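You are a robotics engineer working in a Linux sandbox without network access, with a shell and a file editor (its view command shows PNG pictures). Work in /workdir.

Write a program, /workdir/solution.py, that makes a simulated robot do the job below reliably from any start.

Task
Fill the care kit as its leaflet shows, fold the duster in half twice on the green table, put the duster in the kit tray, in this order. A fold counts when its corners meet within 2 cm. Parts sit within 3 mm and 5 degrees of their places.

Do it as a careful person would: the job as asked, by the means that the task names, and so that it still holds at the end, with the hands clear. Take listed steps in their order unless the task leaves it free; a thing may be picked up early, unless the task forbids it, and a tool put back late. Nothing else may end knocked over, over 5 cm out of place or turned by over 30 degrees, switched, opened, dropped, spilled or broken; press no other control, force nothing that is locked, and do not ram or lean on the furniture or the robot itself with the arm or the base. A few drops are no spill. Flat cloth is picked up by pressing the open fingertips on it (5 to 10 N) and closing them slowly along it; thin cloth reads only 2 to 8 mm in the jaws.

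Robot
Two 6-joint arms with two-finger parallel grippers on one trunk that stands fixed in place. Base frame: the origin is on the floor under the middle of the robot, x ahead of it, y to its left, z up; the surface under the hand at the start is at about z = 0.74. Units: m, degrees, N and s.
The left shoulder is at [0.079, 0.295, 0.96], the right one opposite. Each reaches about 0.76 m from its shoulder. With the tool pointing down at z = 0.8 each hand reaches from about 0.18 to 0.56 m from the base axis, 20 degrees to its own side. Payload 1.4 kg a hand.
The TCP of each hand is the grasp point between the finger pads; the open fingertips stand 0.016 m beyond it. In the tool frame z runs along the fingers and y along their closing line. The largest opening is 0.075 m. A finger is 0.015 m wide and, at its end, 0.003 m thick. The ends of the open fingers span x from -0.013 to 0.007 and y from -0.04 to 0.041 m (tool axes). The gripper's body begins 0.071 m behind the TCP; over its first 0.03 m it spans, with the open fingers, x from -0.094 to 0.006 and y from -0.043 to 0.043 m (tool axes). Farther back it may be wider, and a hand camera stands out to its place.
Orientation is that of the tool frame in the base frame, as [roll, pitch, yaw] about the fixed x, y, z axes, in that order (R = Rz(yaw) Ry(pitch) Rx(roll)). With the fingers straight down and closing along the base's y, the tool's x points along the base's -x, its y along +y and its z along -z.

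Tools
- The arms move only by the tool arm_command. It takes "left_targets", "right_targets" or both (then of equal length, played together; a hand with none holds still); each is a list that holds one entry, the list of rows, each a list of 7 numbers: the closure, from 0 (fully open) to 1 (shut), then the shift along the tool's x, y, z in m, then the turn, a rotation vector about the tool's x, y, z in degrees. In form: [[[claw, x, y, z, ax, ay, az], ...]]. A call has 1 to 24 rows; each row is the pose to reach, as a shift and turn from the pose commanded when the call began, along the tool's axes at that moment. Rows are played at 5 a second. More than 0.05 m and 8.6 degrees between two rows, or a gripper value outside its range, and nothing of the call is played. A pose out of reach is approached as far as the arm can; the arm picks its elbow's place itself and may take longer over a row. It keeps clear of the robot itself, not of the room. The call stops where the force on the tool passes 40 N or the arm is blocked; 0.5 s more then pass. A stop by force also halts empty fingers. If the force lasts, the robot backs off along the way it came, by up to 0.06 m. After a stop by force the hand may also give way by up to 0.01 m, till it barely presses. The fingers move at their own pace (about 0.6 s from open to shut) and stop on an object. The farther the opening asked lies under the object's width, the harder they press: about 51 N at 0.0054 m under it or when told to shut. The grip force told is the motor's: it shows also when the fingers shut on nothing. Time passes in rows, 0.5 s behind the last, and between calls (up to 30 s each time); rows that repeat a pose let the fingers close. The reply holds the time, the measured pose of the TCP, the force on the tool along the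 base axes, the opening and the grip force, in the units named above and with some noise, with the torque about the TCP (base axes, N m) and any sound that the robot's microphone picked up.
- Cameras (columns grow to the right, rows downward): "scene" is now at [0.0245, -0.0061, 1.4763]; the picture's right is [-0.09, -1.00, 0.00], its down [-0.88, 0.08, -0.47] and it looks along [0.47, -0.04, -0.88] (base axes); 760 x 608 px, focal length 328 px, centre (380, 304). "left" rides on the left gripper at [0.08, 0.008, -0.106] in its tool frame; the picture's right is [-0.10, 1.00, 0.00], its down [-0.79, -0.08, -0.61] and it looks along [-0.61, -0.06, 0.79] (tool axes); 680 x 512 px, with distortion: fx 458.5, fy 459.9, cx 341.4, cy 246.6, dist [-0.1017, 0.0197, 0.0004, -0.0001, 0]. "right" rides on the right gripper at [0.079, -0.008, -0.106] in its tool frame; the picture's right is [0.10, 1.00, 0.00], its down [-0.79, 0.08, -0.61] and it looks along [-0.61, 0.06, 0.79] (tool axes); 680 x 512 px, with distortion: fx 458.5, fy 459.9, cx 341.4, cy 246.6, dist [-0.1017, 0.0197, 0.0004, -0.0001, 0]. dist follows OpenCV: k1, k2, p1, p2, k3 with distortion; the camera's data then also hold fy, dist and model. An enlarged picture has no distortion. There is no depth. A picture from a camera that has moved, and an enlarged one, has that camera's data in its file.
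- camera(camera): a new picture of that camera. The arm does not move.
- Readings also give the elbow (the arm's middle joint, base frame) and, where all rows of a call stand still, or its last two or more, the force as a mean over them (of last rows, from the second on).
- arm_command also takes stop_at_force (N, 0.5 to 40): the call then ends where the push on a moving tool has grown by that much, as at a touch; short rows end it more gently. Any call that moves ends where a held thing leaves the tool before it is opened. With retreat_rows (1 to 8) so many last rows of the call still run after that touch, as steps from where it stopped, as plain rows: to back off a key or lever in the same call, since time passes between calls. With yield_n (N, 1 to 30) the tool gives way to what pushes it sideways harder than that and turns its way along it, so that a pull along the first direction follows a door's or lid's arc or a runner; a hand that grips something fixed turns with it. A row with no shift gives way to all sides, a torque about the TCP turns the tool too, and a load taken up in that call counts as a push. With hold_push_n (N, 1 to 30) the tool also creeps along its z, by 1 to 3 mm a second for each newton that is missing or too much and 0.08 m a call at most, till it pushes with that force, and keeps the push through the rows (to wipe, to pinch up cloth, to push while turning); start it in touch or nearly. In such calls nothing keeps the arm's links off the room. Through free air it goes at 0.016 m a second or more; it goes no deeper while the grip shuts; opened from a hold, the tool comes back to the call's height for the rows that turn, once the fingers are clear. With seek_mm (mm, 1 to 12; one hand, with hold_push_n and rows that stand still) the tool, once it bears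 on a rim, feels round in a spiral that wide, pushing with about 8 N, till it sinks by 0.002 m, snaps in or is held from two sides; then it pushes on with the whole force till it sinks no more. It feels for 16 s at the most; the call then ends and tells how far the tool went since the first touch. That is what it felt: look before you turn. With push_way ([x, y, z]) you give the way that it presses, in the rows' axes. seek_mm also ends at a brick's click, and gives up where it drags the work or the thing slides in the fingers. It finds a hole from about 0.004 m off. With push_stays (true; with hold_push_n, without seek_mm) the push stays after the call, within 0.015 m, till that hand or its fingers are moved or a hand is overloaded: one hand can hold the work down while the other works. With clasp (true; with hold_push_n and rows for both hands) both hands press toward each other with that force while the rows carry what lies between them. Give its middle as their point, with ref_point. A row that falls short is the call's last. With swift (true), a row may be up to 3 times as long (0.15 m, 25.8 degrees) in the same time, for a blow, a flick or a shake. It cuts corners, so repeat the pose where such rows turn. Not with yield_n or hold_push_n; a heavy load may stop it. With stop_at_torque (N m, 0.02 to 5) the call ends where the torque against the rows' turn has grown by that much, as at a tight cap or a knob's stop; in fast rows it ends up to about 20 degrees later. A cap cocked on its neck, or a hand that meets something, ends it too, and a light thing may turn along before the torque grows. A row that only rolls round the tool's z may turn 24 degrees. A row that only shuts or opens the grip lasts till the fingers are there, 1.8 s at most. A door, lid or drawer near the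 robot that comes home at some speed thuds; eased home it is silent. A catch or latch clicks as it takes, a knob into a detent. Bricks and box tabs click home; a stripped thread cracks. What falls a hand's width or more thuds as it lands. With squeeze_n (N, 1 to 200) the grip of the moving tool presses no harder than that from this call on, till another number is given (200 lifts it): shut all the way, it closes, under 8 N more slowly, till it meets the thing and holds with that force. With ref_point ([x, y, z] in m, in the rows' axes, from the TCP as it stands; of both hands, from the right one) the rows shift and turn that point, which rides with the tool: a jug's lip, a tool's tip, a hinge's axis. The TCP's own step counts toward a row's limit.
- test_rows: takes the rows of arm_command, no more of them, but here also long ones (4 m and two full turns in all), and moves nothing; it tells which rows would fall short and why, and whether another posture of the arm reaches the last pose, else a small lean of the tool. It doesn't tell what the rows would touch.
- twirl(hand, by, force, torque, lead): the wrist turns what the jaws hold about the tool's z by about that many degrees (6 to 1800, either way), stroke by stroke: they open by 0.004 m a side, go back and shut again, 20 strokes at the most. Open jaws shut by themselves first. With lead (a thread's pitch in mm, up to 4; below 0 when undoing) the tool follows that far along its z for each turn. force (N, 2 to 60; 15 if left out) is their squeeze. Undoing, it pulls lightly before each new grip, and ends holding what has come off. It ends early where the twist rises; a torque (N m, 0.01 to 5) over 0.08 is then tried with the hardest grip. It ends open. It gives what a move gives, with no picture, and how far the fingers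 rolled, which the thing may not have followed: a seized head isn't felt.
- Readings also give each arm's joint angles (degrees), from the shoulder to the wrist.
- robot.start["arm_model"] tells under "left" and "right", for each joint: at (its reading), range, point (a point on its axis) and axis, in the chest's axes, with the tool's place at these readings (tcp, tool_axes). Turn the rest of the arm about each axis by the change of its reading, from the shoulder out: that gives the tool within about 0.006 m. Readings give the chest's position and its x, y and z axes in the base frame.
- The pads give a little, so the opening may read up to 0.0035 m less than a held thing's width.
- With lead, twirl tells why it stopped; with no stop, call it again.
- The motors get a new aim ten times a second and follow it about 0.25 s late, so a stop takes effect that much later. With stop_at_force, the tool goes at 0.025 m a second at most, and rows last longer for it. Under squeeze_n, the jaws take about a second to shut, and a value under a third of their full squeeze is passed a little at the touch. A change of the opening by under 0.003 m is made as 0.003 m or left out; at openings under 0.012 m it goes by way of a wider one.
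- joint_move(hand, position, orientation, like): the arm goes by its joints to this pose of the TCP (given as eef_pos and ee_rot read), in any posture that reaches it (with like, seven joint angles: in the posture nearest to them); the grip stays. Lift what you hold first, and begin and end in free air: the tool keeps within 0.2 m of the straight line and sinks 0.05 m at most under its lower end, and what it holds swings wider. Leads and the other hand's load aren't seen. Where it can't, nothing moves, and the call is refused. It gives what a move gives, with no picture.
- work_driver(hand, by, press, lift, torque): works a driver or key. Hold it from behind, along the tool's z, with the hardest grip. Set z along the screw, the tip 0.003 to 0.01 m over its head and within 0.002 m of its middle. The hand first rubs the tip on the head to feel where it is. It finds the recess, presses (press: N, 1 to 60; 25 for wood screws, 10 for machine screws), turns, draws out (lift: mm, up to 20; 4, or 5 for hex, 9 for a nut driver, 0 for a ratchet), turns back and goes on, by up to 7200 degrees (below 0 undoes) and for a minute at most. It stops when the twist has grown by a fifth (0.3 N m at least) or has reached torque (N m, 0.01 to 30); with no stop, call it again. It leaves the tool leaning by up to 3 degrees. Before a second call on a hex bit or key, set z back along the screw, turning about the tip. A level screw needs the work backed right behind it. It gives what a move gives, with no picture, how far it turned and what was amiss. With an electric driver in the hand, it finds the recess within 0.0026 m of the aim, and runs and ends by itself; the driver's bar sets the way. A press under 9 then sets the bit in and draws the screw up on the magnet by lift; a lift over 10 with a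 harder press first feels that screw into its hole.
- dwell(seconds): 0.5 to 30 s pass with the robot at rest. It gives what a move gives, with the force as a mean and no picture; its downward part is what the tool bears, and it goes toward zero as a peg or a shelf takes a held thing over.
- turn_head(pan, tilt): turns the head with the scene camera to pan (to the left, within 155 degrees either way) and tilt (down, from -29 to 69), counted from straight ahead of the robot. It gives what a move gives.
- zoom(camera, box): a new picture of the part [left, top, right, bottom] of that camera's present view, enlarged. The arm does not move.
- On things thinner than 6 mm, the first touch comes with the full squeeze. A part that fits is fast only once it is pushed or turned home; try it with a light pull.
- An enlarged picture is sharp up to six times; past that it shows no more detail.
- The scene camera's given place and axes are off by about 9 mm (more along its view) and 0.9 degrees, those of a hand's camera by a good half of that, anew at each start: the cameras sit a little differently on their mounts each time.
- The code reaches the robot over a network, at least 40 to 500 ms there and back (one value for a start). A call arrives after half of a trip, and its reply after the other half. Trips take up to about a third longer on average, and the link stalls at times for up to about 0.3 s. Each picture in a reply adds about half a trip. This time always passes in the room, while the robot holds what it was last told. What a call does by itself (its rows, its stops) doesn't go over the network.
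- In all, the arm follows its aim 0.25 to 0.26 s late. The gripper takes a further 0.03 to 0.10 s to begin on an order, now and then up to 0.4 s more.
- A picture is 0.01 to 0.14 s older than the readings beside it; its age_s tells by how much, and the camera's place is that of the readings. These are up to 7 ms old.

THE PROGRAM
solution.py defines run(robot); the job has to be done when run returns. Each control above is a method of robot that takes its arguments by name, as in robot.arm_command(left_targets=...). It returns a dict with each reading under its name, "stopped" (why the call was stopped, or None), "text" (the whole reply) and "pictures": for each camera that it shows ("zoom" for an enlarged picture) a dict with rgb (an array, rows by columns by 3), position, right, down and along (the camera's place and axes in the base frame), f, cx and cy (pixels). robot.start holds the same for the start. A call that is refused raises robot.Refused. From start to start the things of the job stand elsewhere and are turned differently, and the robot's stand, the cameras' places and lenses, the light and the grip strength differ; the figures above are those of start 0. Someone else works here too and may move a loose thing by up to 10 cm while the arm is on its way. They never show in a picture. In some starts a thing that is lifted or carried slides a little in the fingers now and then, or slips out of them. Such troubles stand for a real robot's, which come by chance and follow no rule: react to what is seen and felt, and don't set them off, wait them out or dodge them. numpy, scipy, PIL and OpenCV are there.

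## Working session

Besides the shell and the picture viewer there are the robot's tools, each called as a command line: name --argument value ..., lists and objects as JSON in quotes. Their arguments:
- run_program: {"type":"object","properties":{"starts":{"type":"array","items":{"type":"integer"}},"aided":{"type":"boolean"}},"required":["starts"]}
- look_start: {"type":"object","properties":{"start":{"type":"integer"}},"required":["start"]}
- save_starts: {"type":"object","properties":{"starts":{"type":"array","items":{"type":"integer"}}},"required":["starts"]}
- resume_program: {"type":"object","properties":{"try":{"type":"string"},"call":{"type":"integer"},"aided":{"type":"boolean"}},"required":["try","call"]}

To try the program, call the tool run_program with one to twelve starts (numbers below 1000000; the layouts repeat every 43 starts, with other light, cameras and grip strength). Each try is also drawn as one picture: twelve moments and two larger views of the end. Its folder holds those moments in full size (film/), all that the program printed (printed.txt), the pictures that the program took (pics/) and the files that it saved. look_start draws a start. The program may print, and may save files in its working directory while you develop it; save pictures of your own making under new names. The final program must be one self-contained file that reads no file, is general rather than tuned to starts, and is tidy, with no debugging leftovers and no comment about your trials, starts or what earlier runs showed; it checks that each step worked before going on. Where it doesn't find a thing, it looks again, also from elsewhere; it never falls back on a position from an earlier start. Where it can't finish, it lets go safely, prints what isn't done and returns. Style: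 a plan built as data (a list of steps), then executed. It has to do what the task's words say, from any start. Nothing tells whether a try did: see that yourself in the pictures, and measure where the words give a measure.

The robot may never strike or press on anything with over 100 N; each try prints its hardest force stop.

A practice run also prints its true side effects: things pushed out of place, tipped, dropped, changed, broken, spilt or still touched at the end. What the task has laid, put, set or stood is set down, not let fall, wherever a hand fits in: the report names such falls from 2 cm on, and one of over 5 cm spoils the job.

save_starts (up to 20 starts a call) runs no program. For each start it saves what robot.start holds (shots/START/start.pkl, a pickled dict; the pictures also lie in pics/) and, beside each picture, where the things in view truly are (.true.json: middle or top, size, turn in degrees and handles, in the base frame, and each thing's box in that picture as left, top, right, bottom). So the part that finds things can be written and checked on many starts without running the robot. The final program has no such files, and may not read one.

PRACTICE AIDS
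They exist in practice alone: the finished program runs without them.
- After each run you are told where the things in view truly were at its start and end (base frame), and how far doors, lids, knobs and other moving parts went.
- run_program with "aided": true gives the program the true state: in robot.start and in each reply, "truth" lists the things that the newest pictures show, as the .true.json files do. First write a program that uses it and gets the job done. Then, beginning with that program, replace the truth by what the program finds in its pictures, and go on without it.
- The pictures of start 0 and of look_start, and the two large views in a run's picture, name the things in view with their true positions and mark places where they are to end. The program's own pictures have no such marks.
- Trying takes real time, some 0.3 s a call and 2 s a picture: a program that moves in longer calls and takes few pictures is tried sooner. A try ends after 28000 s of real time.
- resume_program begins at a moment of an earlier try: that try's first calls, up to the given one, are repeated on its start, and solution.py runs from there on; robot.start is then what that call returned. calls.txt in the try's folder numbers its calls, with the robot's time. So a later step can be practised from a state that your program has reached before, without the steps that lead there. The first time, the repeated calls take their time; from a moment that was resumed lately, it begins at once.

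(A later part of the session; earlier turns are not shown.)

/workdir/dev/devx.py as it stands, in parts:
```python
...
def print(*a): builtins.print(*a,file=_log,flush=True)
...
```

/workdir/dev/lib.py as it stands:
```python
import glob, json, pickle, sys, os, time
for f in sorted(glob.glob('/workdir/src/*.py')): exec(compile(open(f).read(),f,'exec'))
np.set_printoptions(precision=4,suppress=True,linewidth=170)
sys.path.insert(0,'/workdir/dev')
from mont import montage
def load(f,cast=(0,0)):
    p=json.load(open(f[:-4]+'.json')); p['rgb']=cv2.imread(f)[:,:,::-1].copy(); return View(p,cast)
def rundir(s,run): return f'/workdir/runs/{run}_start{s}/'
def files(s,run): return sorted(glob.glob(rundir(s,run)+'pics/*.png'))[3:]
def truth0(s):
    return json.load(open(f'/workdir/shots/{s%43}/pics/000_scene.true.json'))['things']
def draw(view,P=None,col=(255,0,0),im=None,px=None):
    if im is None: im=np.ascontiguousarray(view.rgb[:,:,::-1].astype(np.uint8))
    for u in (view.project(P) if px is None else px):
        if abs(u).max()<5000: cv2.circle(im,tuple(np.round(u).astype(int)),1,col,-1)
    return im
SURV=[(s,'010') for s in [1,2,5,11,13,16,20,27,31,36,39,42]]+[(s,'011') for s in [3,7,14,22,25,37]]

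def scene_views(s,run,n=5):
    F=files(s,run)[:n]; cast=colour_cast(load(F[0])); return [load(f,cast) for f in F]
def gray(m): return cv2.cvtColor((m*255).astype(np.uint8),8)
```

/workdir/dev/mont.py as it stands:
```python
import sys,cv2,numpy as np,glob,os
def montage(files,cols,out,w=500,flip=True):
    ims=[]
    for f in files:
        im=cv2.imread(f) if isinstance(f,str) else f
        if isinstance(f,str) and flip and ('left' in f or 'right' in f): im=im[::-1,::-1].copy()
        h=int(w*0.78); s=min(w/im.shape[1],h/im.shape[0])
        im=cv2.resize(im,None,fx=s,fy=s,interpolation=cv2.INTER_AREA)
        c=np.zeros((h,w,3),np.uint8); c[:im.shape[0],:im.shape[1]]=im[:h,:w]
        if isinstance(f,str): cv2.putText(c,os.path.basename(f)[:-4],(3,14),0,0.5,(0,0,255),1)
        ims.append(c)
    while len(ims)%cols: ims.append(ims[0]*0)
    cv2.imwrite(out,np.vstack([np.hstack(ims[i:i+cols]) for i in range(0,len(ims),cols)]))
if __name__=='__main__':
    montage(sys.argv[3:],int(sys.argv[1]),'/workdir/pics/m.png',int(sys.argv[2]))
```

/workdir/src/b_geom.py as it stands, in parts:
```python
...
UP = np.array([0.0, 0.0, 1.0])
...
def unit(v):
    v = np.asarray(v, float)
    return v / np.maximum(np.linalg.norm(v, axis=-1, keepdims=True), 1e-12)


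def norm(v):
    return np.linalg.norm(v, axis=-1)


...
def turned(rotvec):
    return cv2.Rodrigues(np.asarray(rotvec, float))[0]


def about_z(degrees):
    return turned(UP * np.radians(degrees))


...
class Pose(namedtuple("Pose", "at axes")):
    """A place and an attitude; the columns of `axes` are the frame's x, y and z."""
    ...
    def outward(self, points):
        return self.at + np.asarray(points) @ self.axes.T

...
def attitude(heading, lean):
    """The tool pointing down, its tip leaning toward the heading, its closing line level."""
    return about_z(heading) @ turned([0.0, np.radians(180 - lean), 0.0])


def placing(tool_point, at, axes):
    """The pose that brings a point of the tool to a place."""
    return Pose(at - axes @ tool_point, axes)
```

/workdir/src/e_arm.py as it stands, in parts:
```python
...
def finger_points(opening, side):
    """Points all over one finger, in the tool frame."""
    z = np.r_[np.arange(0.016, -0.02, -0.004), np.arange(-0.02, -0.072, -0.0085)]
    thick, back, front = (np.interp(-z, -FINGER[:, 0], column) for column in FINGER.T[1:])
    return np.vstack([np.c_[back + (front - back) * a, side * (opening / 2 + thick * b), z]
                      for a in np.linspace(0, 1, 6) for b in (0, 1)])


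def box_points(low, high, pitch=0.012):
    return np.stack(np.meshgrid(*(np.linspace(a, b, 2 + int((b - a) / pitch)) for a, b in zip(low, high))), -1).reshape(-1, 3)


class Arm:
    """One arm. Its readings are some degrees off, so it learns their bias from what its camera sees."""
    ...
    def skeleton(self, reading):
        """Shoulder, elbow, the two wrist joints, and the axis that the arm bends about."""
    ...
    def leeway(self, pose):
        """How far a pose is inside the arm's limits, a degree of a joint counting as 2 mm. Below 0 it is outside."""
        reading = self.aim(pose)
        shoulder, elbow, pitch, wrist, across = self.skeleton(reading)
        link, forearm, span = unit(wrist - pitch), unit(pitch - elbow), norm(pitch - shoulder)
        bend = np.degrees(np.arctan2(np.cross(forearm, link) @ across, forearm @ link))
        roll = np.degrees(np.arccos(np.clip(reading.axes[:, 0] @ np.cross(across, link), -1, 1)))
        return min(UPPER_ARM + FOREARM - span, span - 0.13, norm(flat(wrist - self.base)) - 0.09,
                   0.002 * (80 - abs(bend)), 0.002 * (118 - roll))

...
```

View /workdir/pics/m.png

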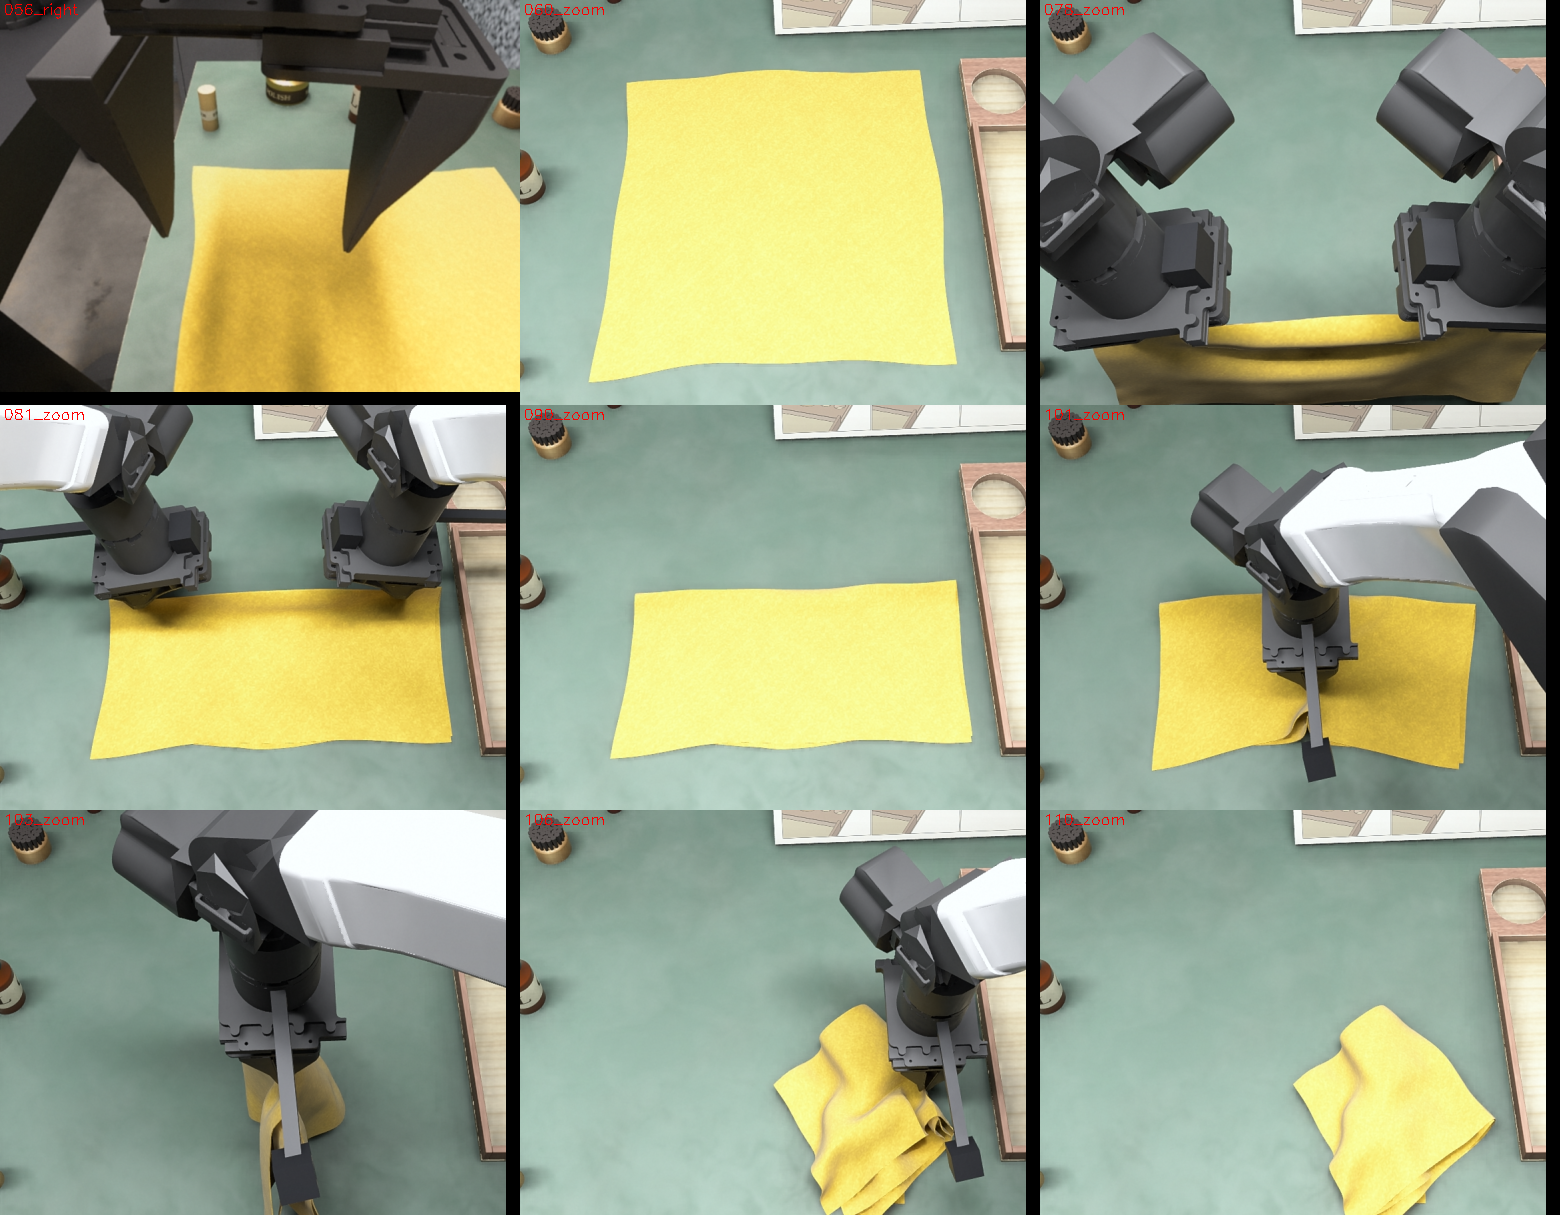

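```bash
cd /workdir; grep -n -m3 -A22 "joint 4 at its end" runs/018_start19/replies.txt | cut -c1-200 | head -60
```

```text
854:right hand out of reach, approached as far as the arm can: row 14 (row 14: joint 4 at its end (1 is at the shoulder); short by 0.006 m and 2.0 degrees)
855-left joints allow a turn about the tool's z of: [90.0, -150.0]
856-right joints allow a turn about the tool's z of: [30.0, 0.0]
857-chest position: [-0.0001, -0.0001, 0.96]
858-chest axes: [[1.0, 0.0, 0.0], [0.0, 1.0, 0.0], [0.0, 0.0, 1.0]]
859-head pan, tilt: [0.0, 54.0]
860-#62 arm_command {'left_targets': 9, 'right_targets': 9}
861-t: 114.2
862-left_eef_pos: [0.3422, 0.1314, 0.9322]
863-left_ee_rot: [-176.7, 11.7, 127.1]
864-left_ft_force: [3.0, -2.0, 0.6]
865-left_moment: [0.02, 0.03, -0.08]
866-left_gripper_width: 0.0018
867-left_grasp_force: 54.0
868-left_joint angles: [29.9, 13.1, 0.0, 99.9, 57.5, 82.4, -22.6]
869-left_elbow: [0.1289, 0.2601, 1.2171]
870-right_eef_pos: [0.477, -0.0893, 0.9243]
871-right_ee_rot: [-178.4, 1.8, 120.3]
872-right_ft_force: [-1.5, -0.2, 0.8]
873-right_moment: [0.0, 0.03, -0.08]
874-right_gripper_width: 0.0018
875-right_grasp_force: 54.0
876-right_joint angles: [22.2, 52.2, 0.0, 41.5, 87.6, 92.0, 81.9]
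--
878:right hand out of reach, approached as far as the arm can: row 1 (row 1: joint 4 at its end (1 is at the shoulder); short by 0.018 m and 5.0 degrees)
879-left joints allow a turn about the tool's z of: [100.0, -150.0]
880-right joints allow a turn about the tool's z of: [30.0, 0.0]
881-chest position: [-0.0001, -0.0001, 0.96]
882-chest axes: [[1.0, 0.0, 0.0], [0.0, 1.0, 0.0], [0.0, 0.0, 1.0]]
883-head pan, tilt: [0.0, 54.0]
884-#63 zoom {'camera': 'scene', 'box': [285, 272, 480, 428]}
885-#64 arm_command {'left_targets': 24, 'right_targets': 24}
886-t: 120.2
887-left_eef_pos: [0.2783, -0.0832, 0.7717]
888-left_ee_rot: [-177.5, -0.8, -178.2]
889-left_ft_force: [-2.7, 4.6, 0.4]
890-left_moment: [-0.04, -0.01, -0.05]
891-left_gripper_width: 0.0018
892-left_grasp_force: 54.5
893-left_joint angles: [54.7, 52.4, 0.0, 77.3, 48.7, 87.9, 56.6]
894-left_elbow: [0.1919, 0.113, 1.1212]
895-right_eef_pos: [0.5337, -0.0777, 0.7645]
896-right_ee_rot: [-177.9, 13.2, -178.9]
897-right_ft_force: [-3.6, -0.9, -0.9]
898-right_moment: [-0.01, -0.05, -0.05]
899-right_gripper_width: 0.0018
900-right_grasp_force: 54.3
```

```bash
cd /workdir; cat > dev/t22.py <<'E'
exec(open('/workdir/dev/lib.py').read())
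import re
start=pickle.load(open('shots/0/start.pkl','rb'))
R=[]
for f in glob.glob('runs/018_start*/replies.txt'):
    t=open(f).read()
    for side in('left','right'):
        a=Arm(side,start)
        for m in re.finditer(side+r'_eef_pos: (\[.*?\])\n'+side+r'_ee_rot: (\[.*?\])\n(?:.*\n){4}'+side+r'_joint angles: (\[.*?\])',t):
            p,r,j=(np.array(eval(x)) for x in m.groups())
            P=Pose(p,Rotation.from_euler('xyz',r,degrees=True).as_matrix())
            shoulder, elbow, pitch, wrist, across = a.skeleton(P)
            link, forearm, span = unit(wrist - pitch), unit(pitch - elbow), norm(pitch - shoulder)
            bend = np.degrees(np.arctan2(np.cross(forearm, link) @ across, forearm @ link))
            roll = np.degrees(np.arccos(np.clip(P.axes[:, 0] @ np.cross(across, link), -1, 1)))
            R.append([bend,j[4],roll,abs(j[6]),span,j[3],j[5]])
R=np.array(R); R=R[np.argsort(R[:,1])]
print(R[::len(R)//14].round(3)); print(R[-5:].round(3)); print(R[np.argsort(R[:,4])][-5:].round(3))
E
python3 dev/t22.py
```

```text
[[ 15.255   1.6    31.377  31.4     0.304 121.5    72.2  ]
 [ 39.542  25.8     9.725   9.7     0.317 118.     86.3  ]
 [ 47.478  33.8     0.991   0.9     0.443  75.6    88.   ]
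 [ 52.261  38.5    54.246  54.3     0.404  90.9    86.5  ]
 [ 58.582  44.9    38.53   38.6     0.341 111.     87.9  ]
 [ 63.103  49.4    62.612  62.6     0.418  85.7    85.1  ]
 [ 71.259  57.5     3.219   3.2     0.483  55.4    91.8  ]
 [ 72.816  59.      0.544   0.5     0.425  83.1    89.9  ]
 [ 75.598  61.8     0.205   0.2     0.426  82.6    89.9  ]
 [ 89.437  75.7     0.137   0.1     0.391  95.4    90.1  ]
 [ 89.86   76.1     0.322   0.4     0.391  95.1    90.2  ]
 [ 90.066  76.3     0.309   0.3     0.393  94.6    90.1  ]
 [ 90.499  76.7     3.485   3.5     0.401  92.1    91.9  ]
 [ 92.607  78.8     5.958   6.      0.391  95.4    91.   ]
 [101.591  87.6    81.925  81.9     0.502  41.5    92.   ]]
[[101.254  87.4    79.659  79.6     0.505  37.9    89.4  ]
 [101.591  87.6    81.925  81.9     0.502  41.5    92.   ]
 [101.756  87.8    83.833  83.8     0.5    42.7    91.9  ]
 [101.581  87.8    83.352  83.3     0.506  37.1    91.9  ]
 [101.855  88.     80.557  80.5     0.505  37.3    89.5  ]]
[[ 53.694  40.     39.692  39.7     0.505  37.8   113.5  ]
 [101.254  87.4    79.659  79.6     0.505  37.9    89.4  ]
 [ 53.784  40.     39.7    39.7     0.505  37.8   113.5  ]
 [101.855  88.     80.557  80.5     0.505  37.3    89.5  ]
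 [101.581  87.8    83.352  83.3     0.506  37.1    91.9  ]]
```

```bash
cd /workdir; sed -i 's/0.002 \* (80 - abs(bend))/0.002 * (88 - abs(bend - 13.8))/' src/e_arm.py
cat > dev/t23.py <<'E'
exec(open('/workdir/dev/lib.py').read())
start=pickle.load(open('shots/0/start.pkl','rb'))
L,R=Arm('left',start),Arm('right',start)
for a in(L,R): a.aim=lambda p:p
TIP=np.array([.005,0,.016])
def P(at,h,l,t=0):
    return placing(TIP,at,turned(about_z(h)[:,0]*np.radians(t))@attitude(h,l))
def dirv(b): return about_z(b)[:,0]
def best(a,at,h,ls,ts,hs=(0,)):
    return max((a.leeway(P(at,h+dh,l,t)),l,t,dh) for l in ls for t in ts for dh in hs)
for edge in(.177,.227,.277,.327):
  print('edge',edge)
  # family F: crease 2 runs near-right -> far-left at bearing phi
  out=[]
  for phi in(35,45,55,65):
    for ys in(-.04,0,.04,.08,.12):
      for sg in(1,-1):
        xs=max(.33,edge+.161*np.sin(np.radians(phi))+.08*np.cos(np.radians(phi))-.03)
        S=np.array([xs,ys,.74]); n=dirv(phi)*sg; u=dirv(phi+90)
        end=S+.08*n+UP*.008; top=end-n*.18+UP*.167
        e=[best(L,end+u*.13,phi-90,(0,12,24),(0,)),best(R,end-u*.13,phi+90,(0,12,24),(0,)),
           best(L,top+u*.13,phi-90,(0,12,24),(-30,0,30)),best(R,top-u*.13,phi+90,(0,12,24),(-30,0,30)),
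           best(L,S+dirv(phi)*.055,phi-180,(22,),(0,)),best(R,S-dirv(phi)*.055,phi,(34,),(0,))]
        out.append((min(e)[0],phi,ys,sg,round(xs,3),[round(x[0]*1e3) for x in e]))
  for o in sorted(out)[::-1][:3]: print('  F',o[1:])
  out=[]
  for phi in(0,10,20,30):
    for ys in(-.04,0,.04,.08,.12,.16):
      for sg in(1,-1):
        xs=max(.38,edge+.161*np.cos(np.radians(phi))+.08*np.sin(np.radians(phi))-.03)
        S=np.array([xs,ys,.74]); n=dirv(phi+90)*sg; u=dirv(phi)
        end=S+.08*n+UP*.008; top=end-n*.18+UP*.167
        e=[best(L,end+u*.12,phi,(0,15,30),(0,)),best(R,end-u*.12,phi,(15,30),(0,)),
           best(L,top+u*.12,phi,(0,15,30),(-30,0,30)),best(R,top-u*.12,phi,(15,30),(-30,0,30)),
           best(L,S+dirv(phi+90)*.055,phi-90,(28,),(0,)),best(R,S-dirv(phi+90)*.055,phi+90,(28,),(0,))]
        out.append((min(e)[0],phi,ys,sg,round(xs,3),[round(x[0]*1e3) for x in e]))
  for o in sorted(out)[::-1][:3]: print('  X',o[1:])
  print('  X0',[o[1:] for o in sorted(out)[::-1] if o[1]==0][0])
E
python3 dev/t23.py
```

```text
edge 0.177
  F (45, 0, -1, 0.33, [141, 35, 110, 42, 39, 97])
  F (45, 0, 1, 0.33, [129, 42, 120, 34, 39, 97])
  F (55, 0.08, -1, 0.33, [126, 31, 99, 39, 37, 152])
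  X (10, 0.08, 1, 0.38, [164, 102, 102, 116, 127, 113])
  X (20, 0.08, 1, 0.38, [163, 140, 108, 136, 141, 91])
  X (20, 0.04, 1, 0.38, [154, 145, 90, 124, 156, 90])
  X0 (0, 0.12, -1, 0.38, [97, 115, 123, 90, 89, 107])
edge 0.227
  F (45, 0, -1, np.float64(0.367), [144, 28, 118, 37, 32, 123])
  F (55, 0.08, -1, np.float64(0.375), [120, 23, 113, 24, 31, 160])
  F (45, 0.04, -1, np.float64(0.367), [125, 39, 122, 44, 23, 151])
  X (10, 0.08, 1, 0.38, [164, 102, 102, 116, 127, 113])
  X (20, 0.08, 1, 0.38, [163, 140, 108, 136, 141, 91])
  X (20, 0.04, 1, 0.38, [154, 145, 90, 124, 156, 90])
  X0 (0, 0.12, -1, 0.38, [97, 115, 123, 90, 89, 107])
edge 0.277
  F (45, 0, -1, np.float64(0.417), [138, 21, 124, 31, 25, 153])
  F (45, 0.04, -1, np.float64(0.417), [145, 31, 129, 29, 16, 160])
  F (35, -0.04, 1, np.float64(0.405), [159, 18, 97, 34, 15, 125])
  X (0, 0.12, -1, np.float64(0.408), [74, 119, 117, 82, 86, 85])
  X (10, 0.08, 1, np.float64(0.419), [133, 91, 70, 140, 122, 81])
  X (10, 0.12, -1, np.float64(0.419), [58, 151, 130, 105, 109, 58])
  X0 (0, 0.12, -1, np.float64(0.408), [74, 119, 117, 82, 86, 85])
edge 0.327
  F (45, 0, -1, np.float64(0.467), [164, 15, 125, 7, 3, 165])
  F (35, 0, -1, np.float64(0.455), [145, 39, 133, 31, -5, 161])
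  F (35, 0.04, -1, np.float64(0.455), [140, 48, 137, 13, -8, 168])
  X (0, 0.12, -1, np.float64(0.458), [32, 132, 71, 64, 82, 46])
  X (0, 0.08, 1, np.float64(0.458), [81, 39, 32, 140, 94, 68])
  X (10, 0.08, 1, np.float64(0.469), [86, 72, 27, 146, 117, 38])
  X0 (0, 0.12, -1, np.float64(0.458), [32, 132, 71, 64, 82, 46])
```

```bash
cd /workdir; cat > dev/t24.py <<'E'
exec(open('/workdir/dev/lib.py').read())
import re
start=pickle.load(open('shots/0/start.pkl','rb'))
L,R=Arm('left',start),Arm('right',start)
def parts(a,P):
    s,e,p,w,ac=a.skeleton(P); ax=np.cross(ac,unit(w-p)); ax*=np.sign(ax@(w-a.base))
    seg=lambda u,v:np.linspace(u,v,12)
    return dict(upper=seg(s,e),fore=seg(e,p),link=seg(p,w),motor=seg(w,w+ax*.06),roll=seg(w,P.outward([-.044,0,-.1])),
       body=P.outward(box_points((-.094,-.043,-.101),(.006,.043,-.071))),rack=P.outward(box_points((-.07,-.068,-.085),(-.02,.068,-.071))),cam=P.outward(box_points((.07,-.02,-.135),(.105,.02,-.1))),
       fing=P.outward(finger_points(0,1)))
seen=set()
for f in sorted(glob.glob('runs/01[4-9]_start*/replies.txt')):
    for blk in open(f).read().split('\n#'):
        if 'other arm' in blk and 'eef_pos' in blk:
            Q={}
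            for a in(L,R):
                p,r=(np.array(eval(re.search(a.name+k+r': (\[.*?\])',blk).group(1))) for k in('_eef_pos','_ee_rot'))
                Q[a]=parts(a,Pose(p,Rotation.from_euler('xyz',r,degrees=True).as_matrix()))
            D=sorted((round(norm(u[:,None]-v).min()*1e3),i,j) for i,u in Q[L].items() for j,v in Q[R].items())
            if D[0] in seen: continue
            seen.add(D[0]); m=re.search(r'reach, approached as far as the arm can: (.{0,22})',blk)
            print(f[5:17],blk[:3].strip(),D[:3],m and m.group(1))
E
python3 dev/t24.py | cut -c1-170 | head -40
```

```text
014_start0/r 65 [(84, 'fore', 'body'), (97, 'fore', 'rack'), (100, 'fore', 'motor')] row 2 (row 2: the arm 
014_start14/ 52 [(75, 'fore', 'rack'), (77, 'fore', 'body'), (101, 'fore', 'motor')] row 21 (row 21: the ar
014_start14/ 60 [(82, 'fore', 'motor'), (96, 'cam', 'fing'), (96, 'fore', 'body')] row 8 (row 8: the arm 
014_start14/ 65 [(61, 'fore', 'body'), (62, 'fore', 'rack'), (91, 'fore', 'fing')] row 3 (row 3: the arm 
014_start7/r 65 [(83, 'fore', 'body'), (88, 'fore', 'rack'), (107, 'cam', 'fing')] row 1 (row 1: the arm 
015_start0/r 80 [(48, 'fing', 'rack'), (49, 'body', 'body'), (59, 'body', 'rack')] row 19 (row 19: the ar
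015_start0/r 89 [(1, 'body', 'rack'), (9, 'rack', 'rack'), (11, 'body', 'body')] row 4 (row 4: the arm 
015_start0/r 95 [(9, 'body', 'rack'), (16, 'rack', 'rack'), (18, 'body', 'body')] row 1 (row 1: the arm 
015_start20/ 80 [(59, 'fing', 'rack'), (62, 'motor', 'fore'), (64, 'body', 'body')] row 19 (row 19: the ar
015_start20/ 95 [(40, 'body', 'body'), (43, 'body', 'rack'), (43, 'fing', 'rack')] row 2 (row 2: the arm 
015_start20/ 102 [(8, 'body', 'rack'), (8, 'rack', 'rack'), (18, 'rack', 'body')] row 14 (row 14: the ar
015_start20/ 110 [(3, 'rack', 'rack'), (7, 'body', 'rack'), (8, 'rack', 'body')] row 1 (row 1: the arm 
015_start27/ 93 [(42, 'fing', 'rack'), (45, 'body', 'body'), (48, 'body', 'rack')] row 2 (row 2: the arm 
015_start27/ 100 [(7, 'body', 'rack'), (8, 'rack', 'rack'), (9, 'rack', 'body')] row 17 (row 17: the ar
015_start27/ 113 [(4, 'rack', 'rack'), (6, 'body', 'rack'), (7, 'rack', 'body')] row 1 (row 1: the arm 
015_start27/ 116 [(27, 'body', 'rack'), (28, 'rack', 'body'), (30, 'body', 'body')] row 4 (row 4: the arm 
015_start40/ 89 [(10, 'body', 'rack'), (19, 'rack', 'rack'), (23, 'body', 'body')] row 11 (row 11: the ar
015_start40/ 95 [(37, 'body', 'body'), (37, 'fing', 'rack'), (43, 'body', 'rack')] row 2 (row 2: the arm 
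015_start7/r 95 [(41, 'fing', 'rack'), (42, 'body', 'body'), (48, 'body', 'rack')] row 3 (row 3: the arm 
015_start7/r 102 [(15, 'body', 'rack'), (18, 'rack', 'rack'), (24, 'rack', 'body')] row 16 (row 16: the ar
015_start7/r 113 [(28, 'body', 'rack'), (30, 'motor', 'rack'), (37, 'body', 'body')] row 4 (row 4: the arm 
015_start7/r 116 [(29, 'body', 'rack'), (29, 'motor', 'rack'), (37, 'body', 'body')] row 1 (row 1: the arm 
015_start8/r 95 [(27, 'body', 'body'), (27, 'fing', 'rack'), (28, 'body', 'rack')] row 2 (row 2: the arm 
018_start0/r 62 [(52, 'cam', 'body'), (66, 'cam', 'rack'), (69, 'cam', 'fing')] row 2 (row 2: the arm 
018_start0/r 64 [(23, 'cam', 'body'), (37, 'cam', 'rack'), (40, 'cam', 'fing')] row 24 (row 24: the ar
018_start0/r 67 [(24, 'cam', 'body'), (39, 'cam', 'rack'), (42, 'cam', 'fing')] row 1 (row 1: the arm 
018_start0/r 68 [(25, 'cam', 'body'), (39, 'cam', 'rack'), (42, 'cam', 'fing')] row 1 (row 1: the arm 
018_start0/r 69 [(8, 'cam', 'body'), (36, 'cam', 'rack'), (39, 'cam', 'motor')] row 3 (row 3: the arm 
018_start0/r 75 [(1, 'cam', 'body'), (18, 'cam', 'rack'), (26, 'cam', 'fing')] row 3 (row 3: the arm 
018_start0/r 76 [(3, 'cam', 'body'), (18, 'cam', 'rack'), (29, 'cam', 'fing')] row 1 (row 1: the arm 
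018_start0/r 77 [(0, 'cam', 'body'), (7, 'cam', 'rack'), (12, 'cam', 'fing')] row 3 (row 3: the arm 
018_start0/r 83 [(34, 'rack', 'body'), (48, 'body', 'body'), (53, 'cam', 'body')] row 5 (row 5: the arm 
018_start0/r 84 [(2, 'body', 'body'), (2, 'rack', 'body'), (2, 'rack', 'rack')] row 7 (row 7: the arm 
018_start19/ 67 [(29, 'body', 'cam'), (56, 'rack', 'cam'), (64, 'fing', 'cam')] row 3 (row 3: the arm 
018_start19/ 68 [(28, 'body', 'cam'), (55, 'rack', 'cam'), (63, 'fing', 'cam')] row 1 (row 1: the arm 
018_start19/ 69 [(25, 'motor', 'cam'), (29, 'body', 'cam'), (54, 'link', 'cam')] row 2 (row 2: the arm 
018_start20/ 60 [(55, 'cam', 'body'), (71, 'cam', 'rack'), (76, 'cam', 'fing')] row 4 (row 4: the arm 
018_start20/ 65 [(13, 'cam', 'body'), (29, 'cam', 'rack'), (34, 'cam', 'fing')] row 2 (row 2: the arm 
018_start20/ 67 [(12, 'cam', 'body'), (32, 'cam', 'motor'), (40, 'cam', 'rack')] row 3 (row 3: the arm 
018_start20/ 82 [(34, 'cam', 'body'), (51, 'cam', 'rack'), (53, 'cam', 'fing')] row 3 (row 3: the arm 
```

```bash
cd /workdir; for r in 015_start20 015_start27 018_start0; do echo $r; grep "^#\|other arm" runs/$r/replies.txt | grep -B1 "other arm" | grep -v "^--" | cut -c1-190 | sed 's/hand out of reach, approached as far as the arm can//; s/the arm would meet the other arm/MEET/; s/arm_command//; s/_targets//g'| head -24; done; grep -v "^start" runs/015_start20/log.txt | sed -n 8,16p | cut -c1-200
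```

```text
015_start20
#80  {'left': 21}
left : row 19 (row 19: MEET; short by 0.01 m and 1.0 degrees)
#95  {'left': 24}
left : row 2 (row 2: MEET; short by 0.04 m and 0.0 degrees)
#102  {'right': 20}
right : row 14 (row 14: MEET; short by 0.019 m and 3.0 degrees)
#103  {'right': 20}
right : row 1 (row 1: MEET; short by 0.009 m and 1.0 degrees)
#104  {'right': 20}
right : row 1 (row 1: MEET; short by 0.009 m and 1.0 degrees)
#105  {'right': 20}
right : row 1 (row 1: MEET; short by 0.01 m and 1.0 degrees)
#106  {'right': 20}
right : row 1 (row 1: MEET; short by 0.009 m and 1.0 degrees)
#110  {'right': 24}
right : row 1 (row 1: MEET; short by 0.014 m and 2.0 degrees)
#111  {'right': 12}
right : row 1 (row 1: MEET; short by 0.022 m and 6.0 degrees)
015_start27
#78  {'left': 21}
left : row 19 (row 19: MEET; short by 0.015 m and 2.0 degrees)
#93  {'left': 24}
left : row 2 (row 2: MEET; short by 0.032 m and 0.0 degrees)
#100  {'right': 24}
right : row 17 (row 17: MEET; short by 0.022 m and 5.0 degrees)
#101  {'right': 9}
right : row 1 (row 1: MEET; short by 0.031 m and 7.0 degrees)
#102  {'right': 24}
right : row 1 (row 1: MEET; short by 0.01 m and 2.0 degrees)
#103  {'right': 8}
right : row 1 (row 1: MEET; short by 0.035 m and 7.0 degrees)
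#104  {'right': 24}
right : row 1 (row 1: MEET; short by 0.01 m and 2.0 degrees)
#105  {'right': 8}
right : row 1 (row 1: MEET; short by 0.034 m and 7.0 degrees)
#106  {'right': 24}
right : row 1 (row 1: MEET; short by 0.01 m and 2.0 degrees)
#107  {'right': 8}
right : row 1 (row 1: MEET; short by 0.034 m and 7.0 degrees)
#108  {'right': 24}
right : row 1 (row 1: MEET; short by 0.011 m and 2.0 degrees)
#109  {'right': 8}
right : row 1 (row 1: MEET; short by 0.036 m and 7.0 degrees)
018_start0
#62  {'left': 4, 'right': 4}
left : row 2 (row 2: MEET; short by 0.005 m and 3.0 degrees)
right : row 2 (row 2: MEET; short by 0.009 m and 4.0 degrees)
stopped in row 2 (left hand): the arm was blocked (arm near the other arm); the commanded pose is now the measured one
#64  {'left': 24, 'right': 24}
left : row 24 (row 24: MEET; short by 0.009 m and 2.0 degrees)
#67  {'left': 7, 'right': 7}
left : row 1 (row 1: MEET; short by 0.008 m and 2.0 degrees)
#68  {'right': 21}
right : row 1 (row 1: MEET; short by 0.038 m and 0.0 degrees)
#69  {'left': 24}
left : row 3 (row 3: MEET; short by 0.023 m and 0.0 degrees)
#74  {'left': 19}
left : row 1 (row 1: MEET; short by 0.006 m and 0.0 degrees)
#75  {'right': 21}
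right : row 3 (row 3: MEET; short by 0.008 m and 0.0 degrees)
#76  {'left': 18, 'right': 18}
left : row 1 (row 1: MEET; short by 0.005 m and 3.0 degrees)
right : row 1 (row 1: MEET; short by 0.006 m and 3.0 degrees)
stopped in row 1 (left hand): the arm was blocked (hand on the other arm); the commanded pose is now the measured one
#77  {'left': 18, 'right': 18}
left : row 3 (row 3: MEET; short by 0.005 m and 3.0 degrees)
right : row 3 (row 3: MEET; short by 0.006 m and 3.0 degrees)
#78  {'left': 16, 'right': 16}
strip -0.0833244524815628 0.07563506404627073 [ 0.42  -0.006  0.74 ]
 pinch pressed [[0.3, 1.5, -1.5], [1.6, -0.7, 2.0]] shut [[-7.9, 3.4, -1.4], [6.6, -5.1, 1.2]] width [0.0, 0.0] [0.0, 0.0]
pinched [[319, 147, 1], [344, -165, 1], [374, -177, 1], [325, 135, 1]] top 0.762 open 0.52
 leeway [[48.9, 39.6, -2.6, -31.8, 52.1], [97.4, 86.5, 55.7, 43.9, 64.9]]
 up [0.0, 0.0] None
f2 up [[321, 149, 1], [344, -167, 1], [374, -178, 1], [327, 137, 1]] top 0.764 open 0.52
f2 laid [[322, 150, 1], [344, -168, 1], [374, -178, 1], [328, 137, 1]] top 0.761 open 0.52
fold2 [[322, 150, 1], [344, -168, 1], [374, -178, 1], [328, 137, 1]] top 0.764 open 0.52
SPREAD 332.3
```

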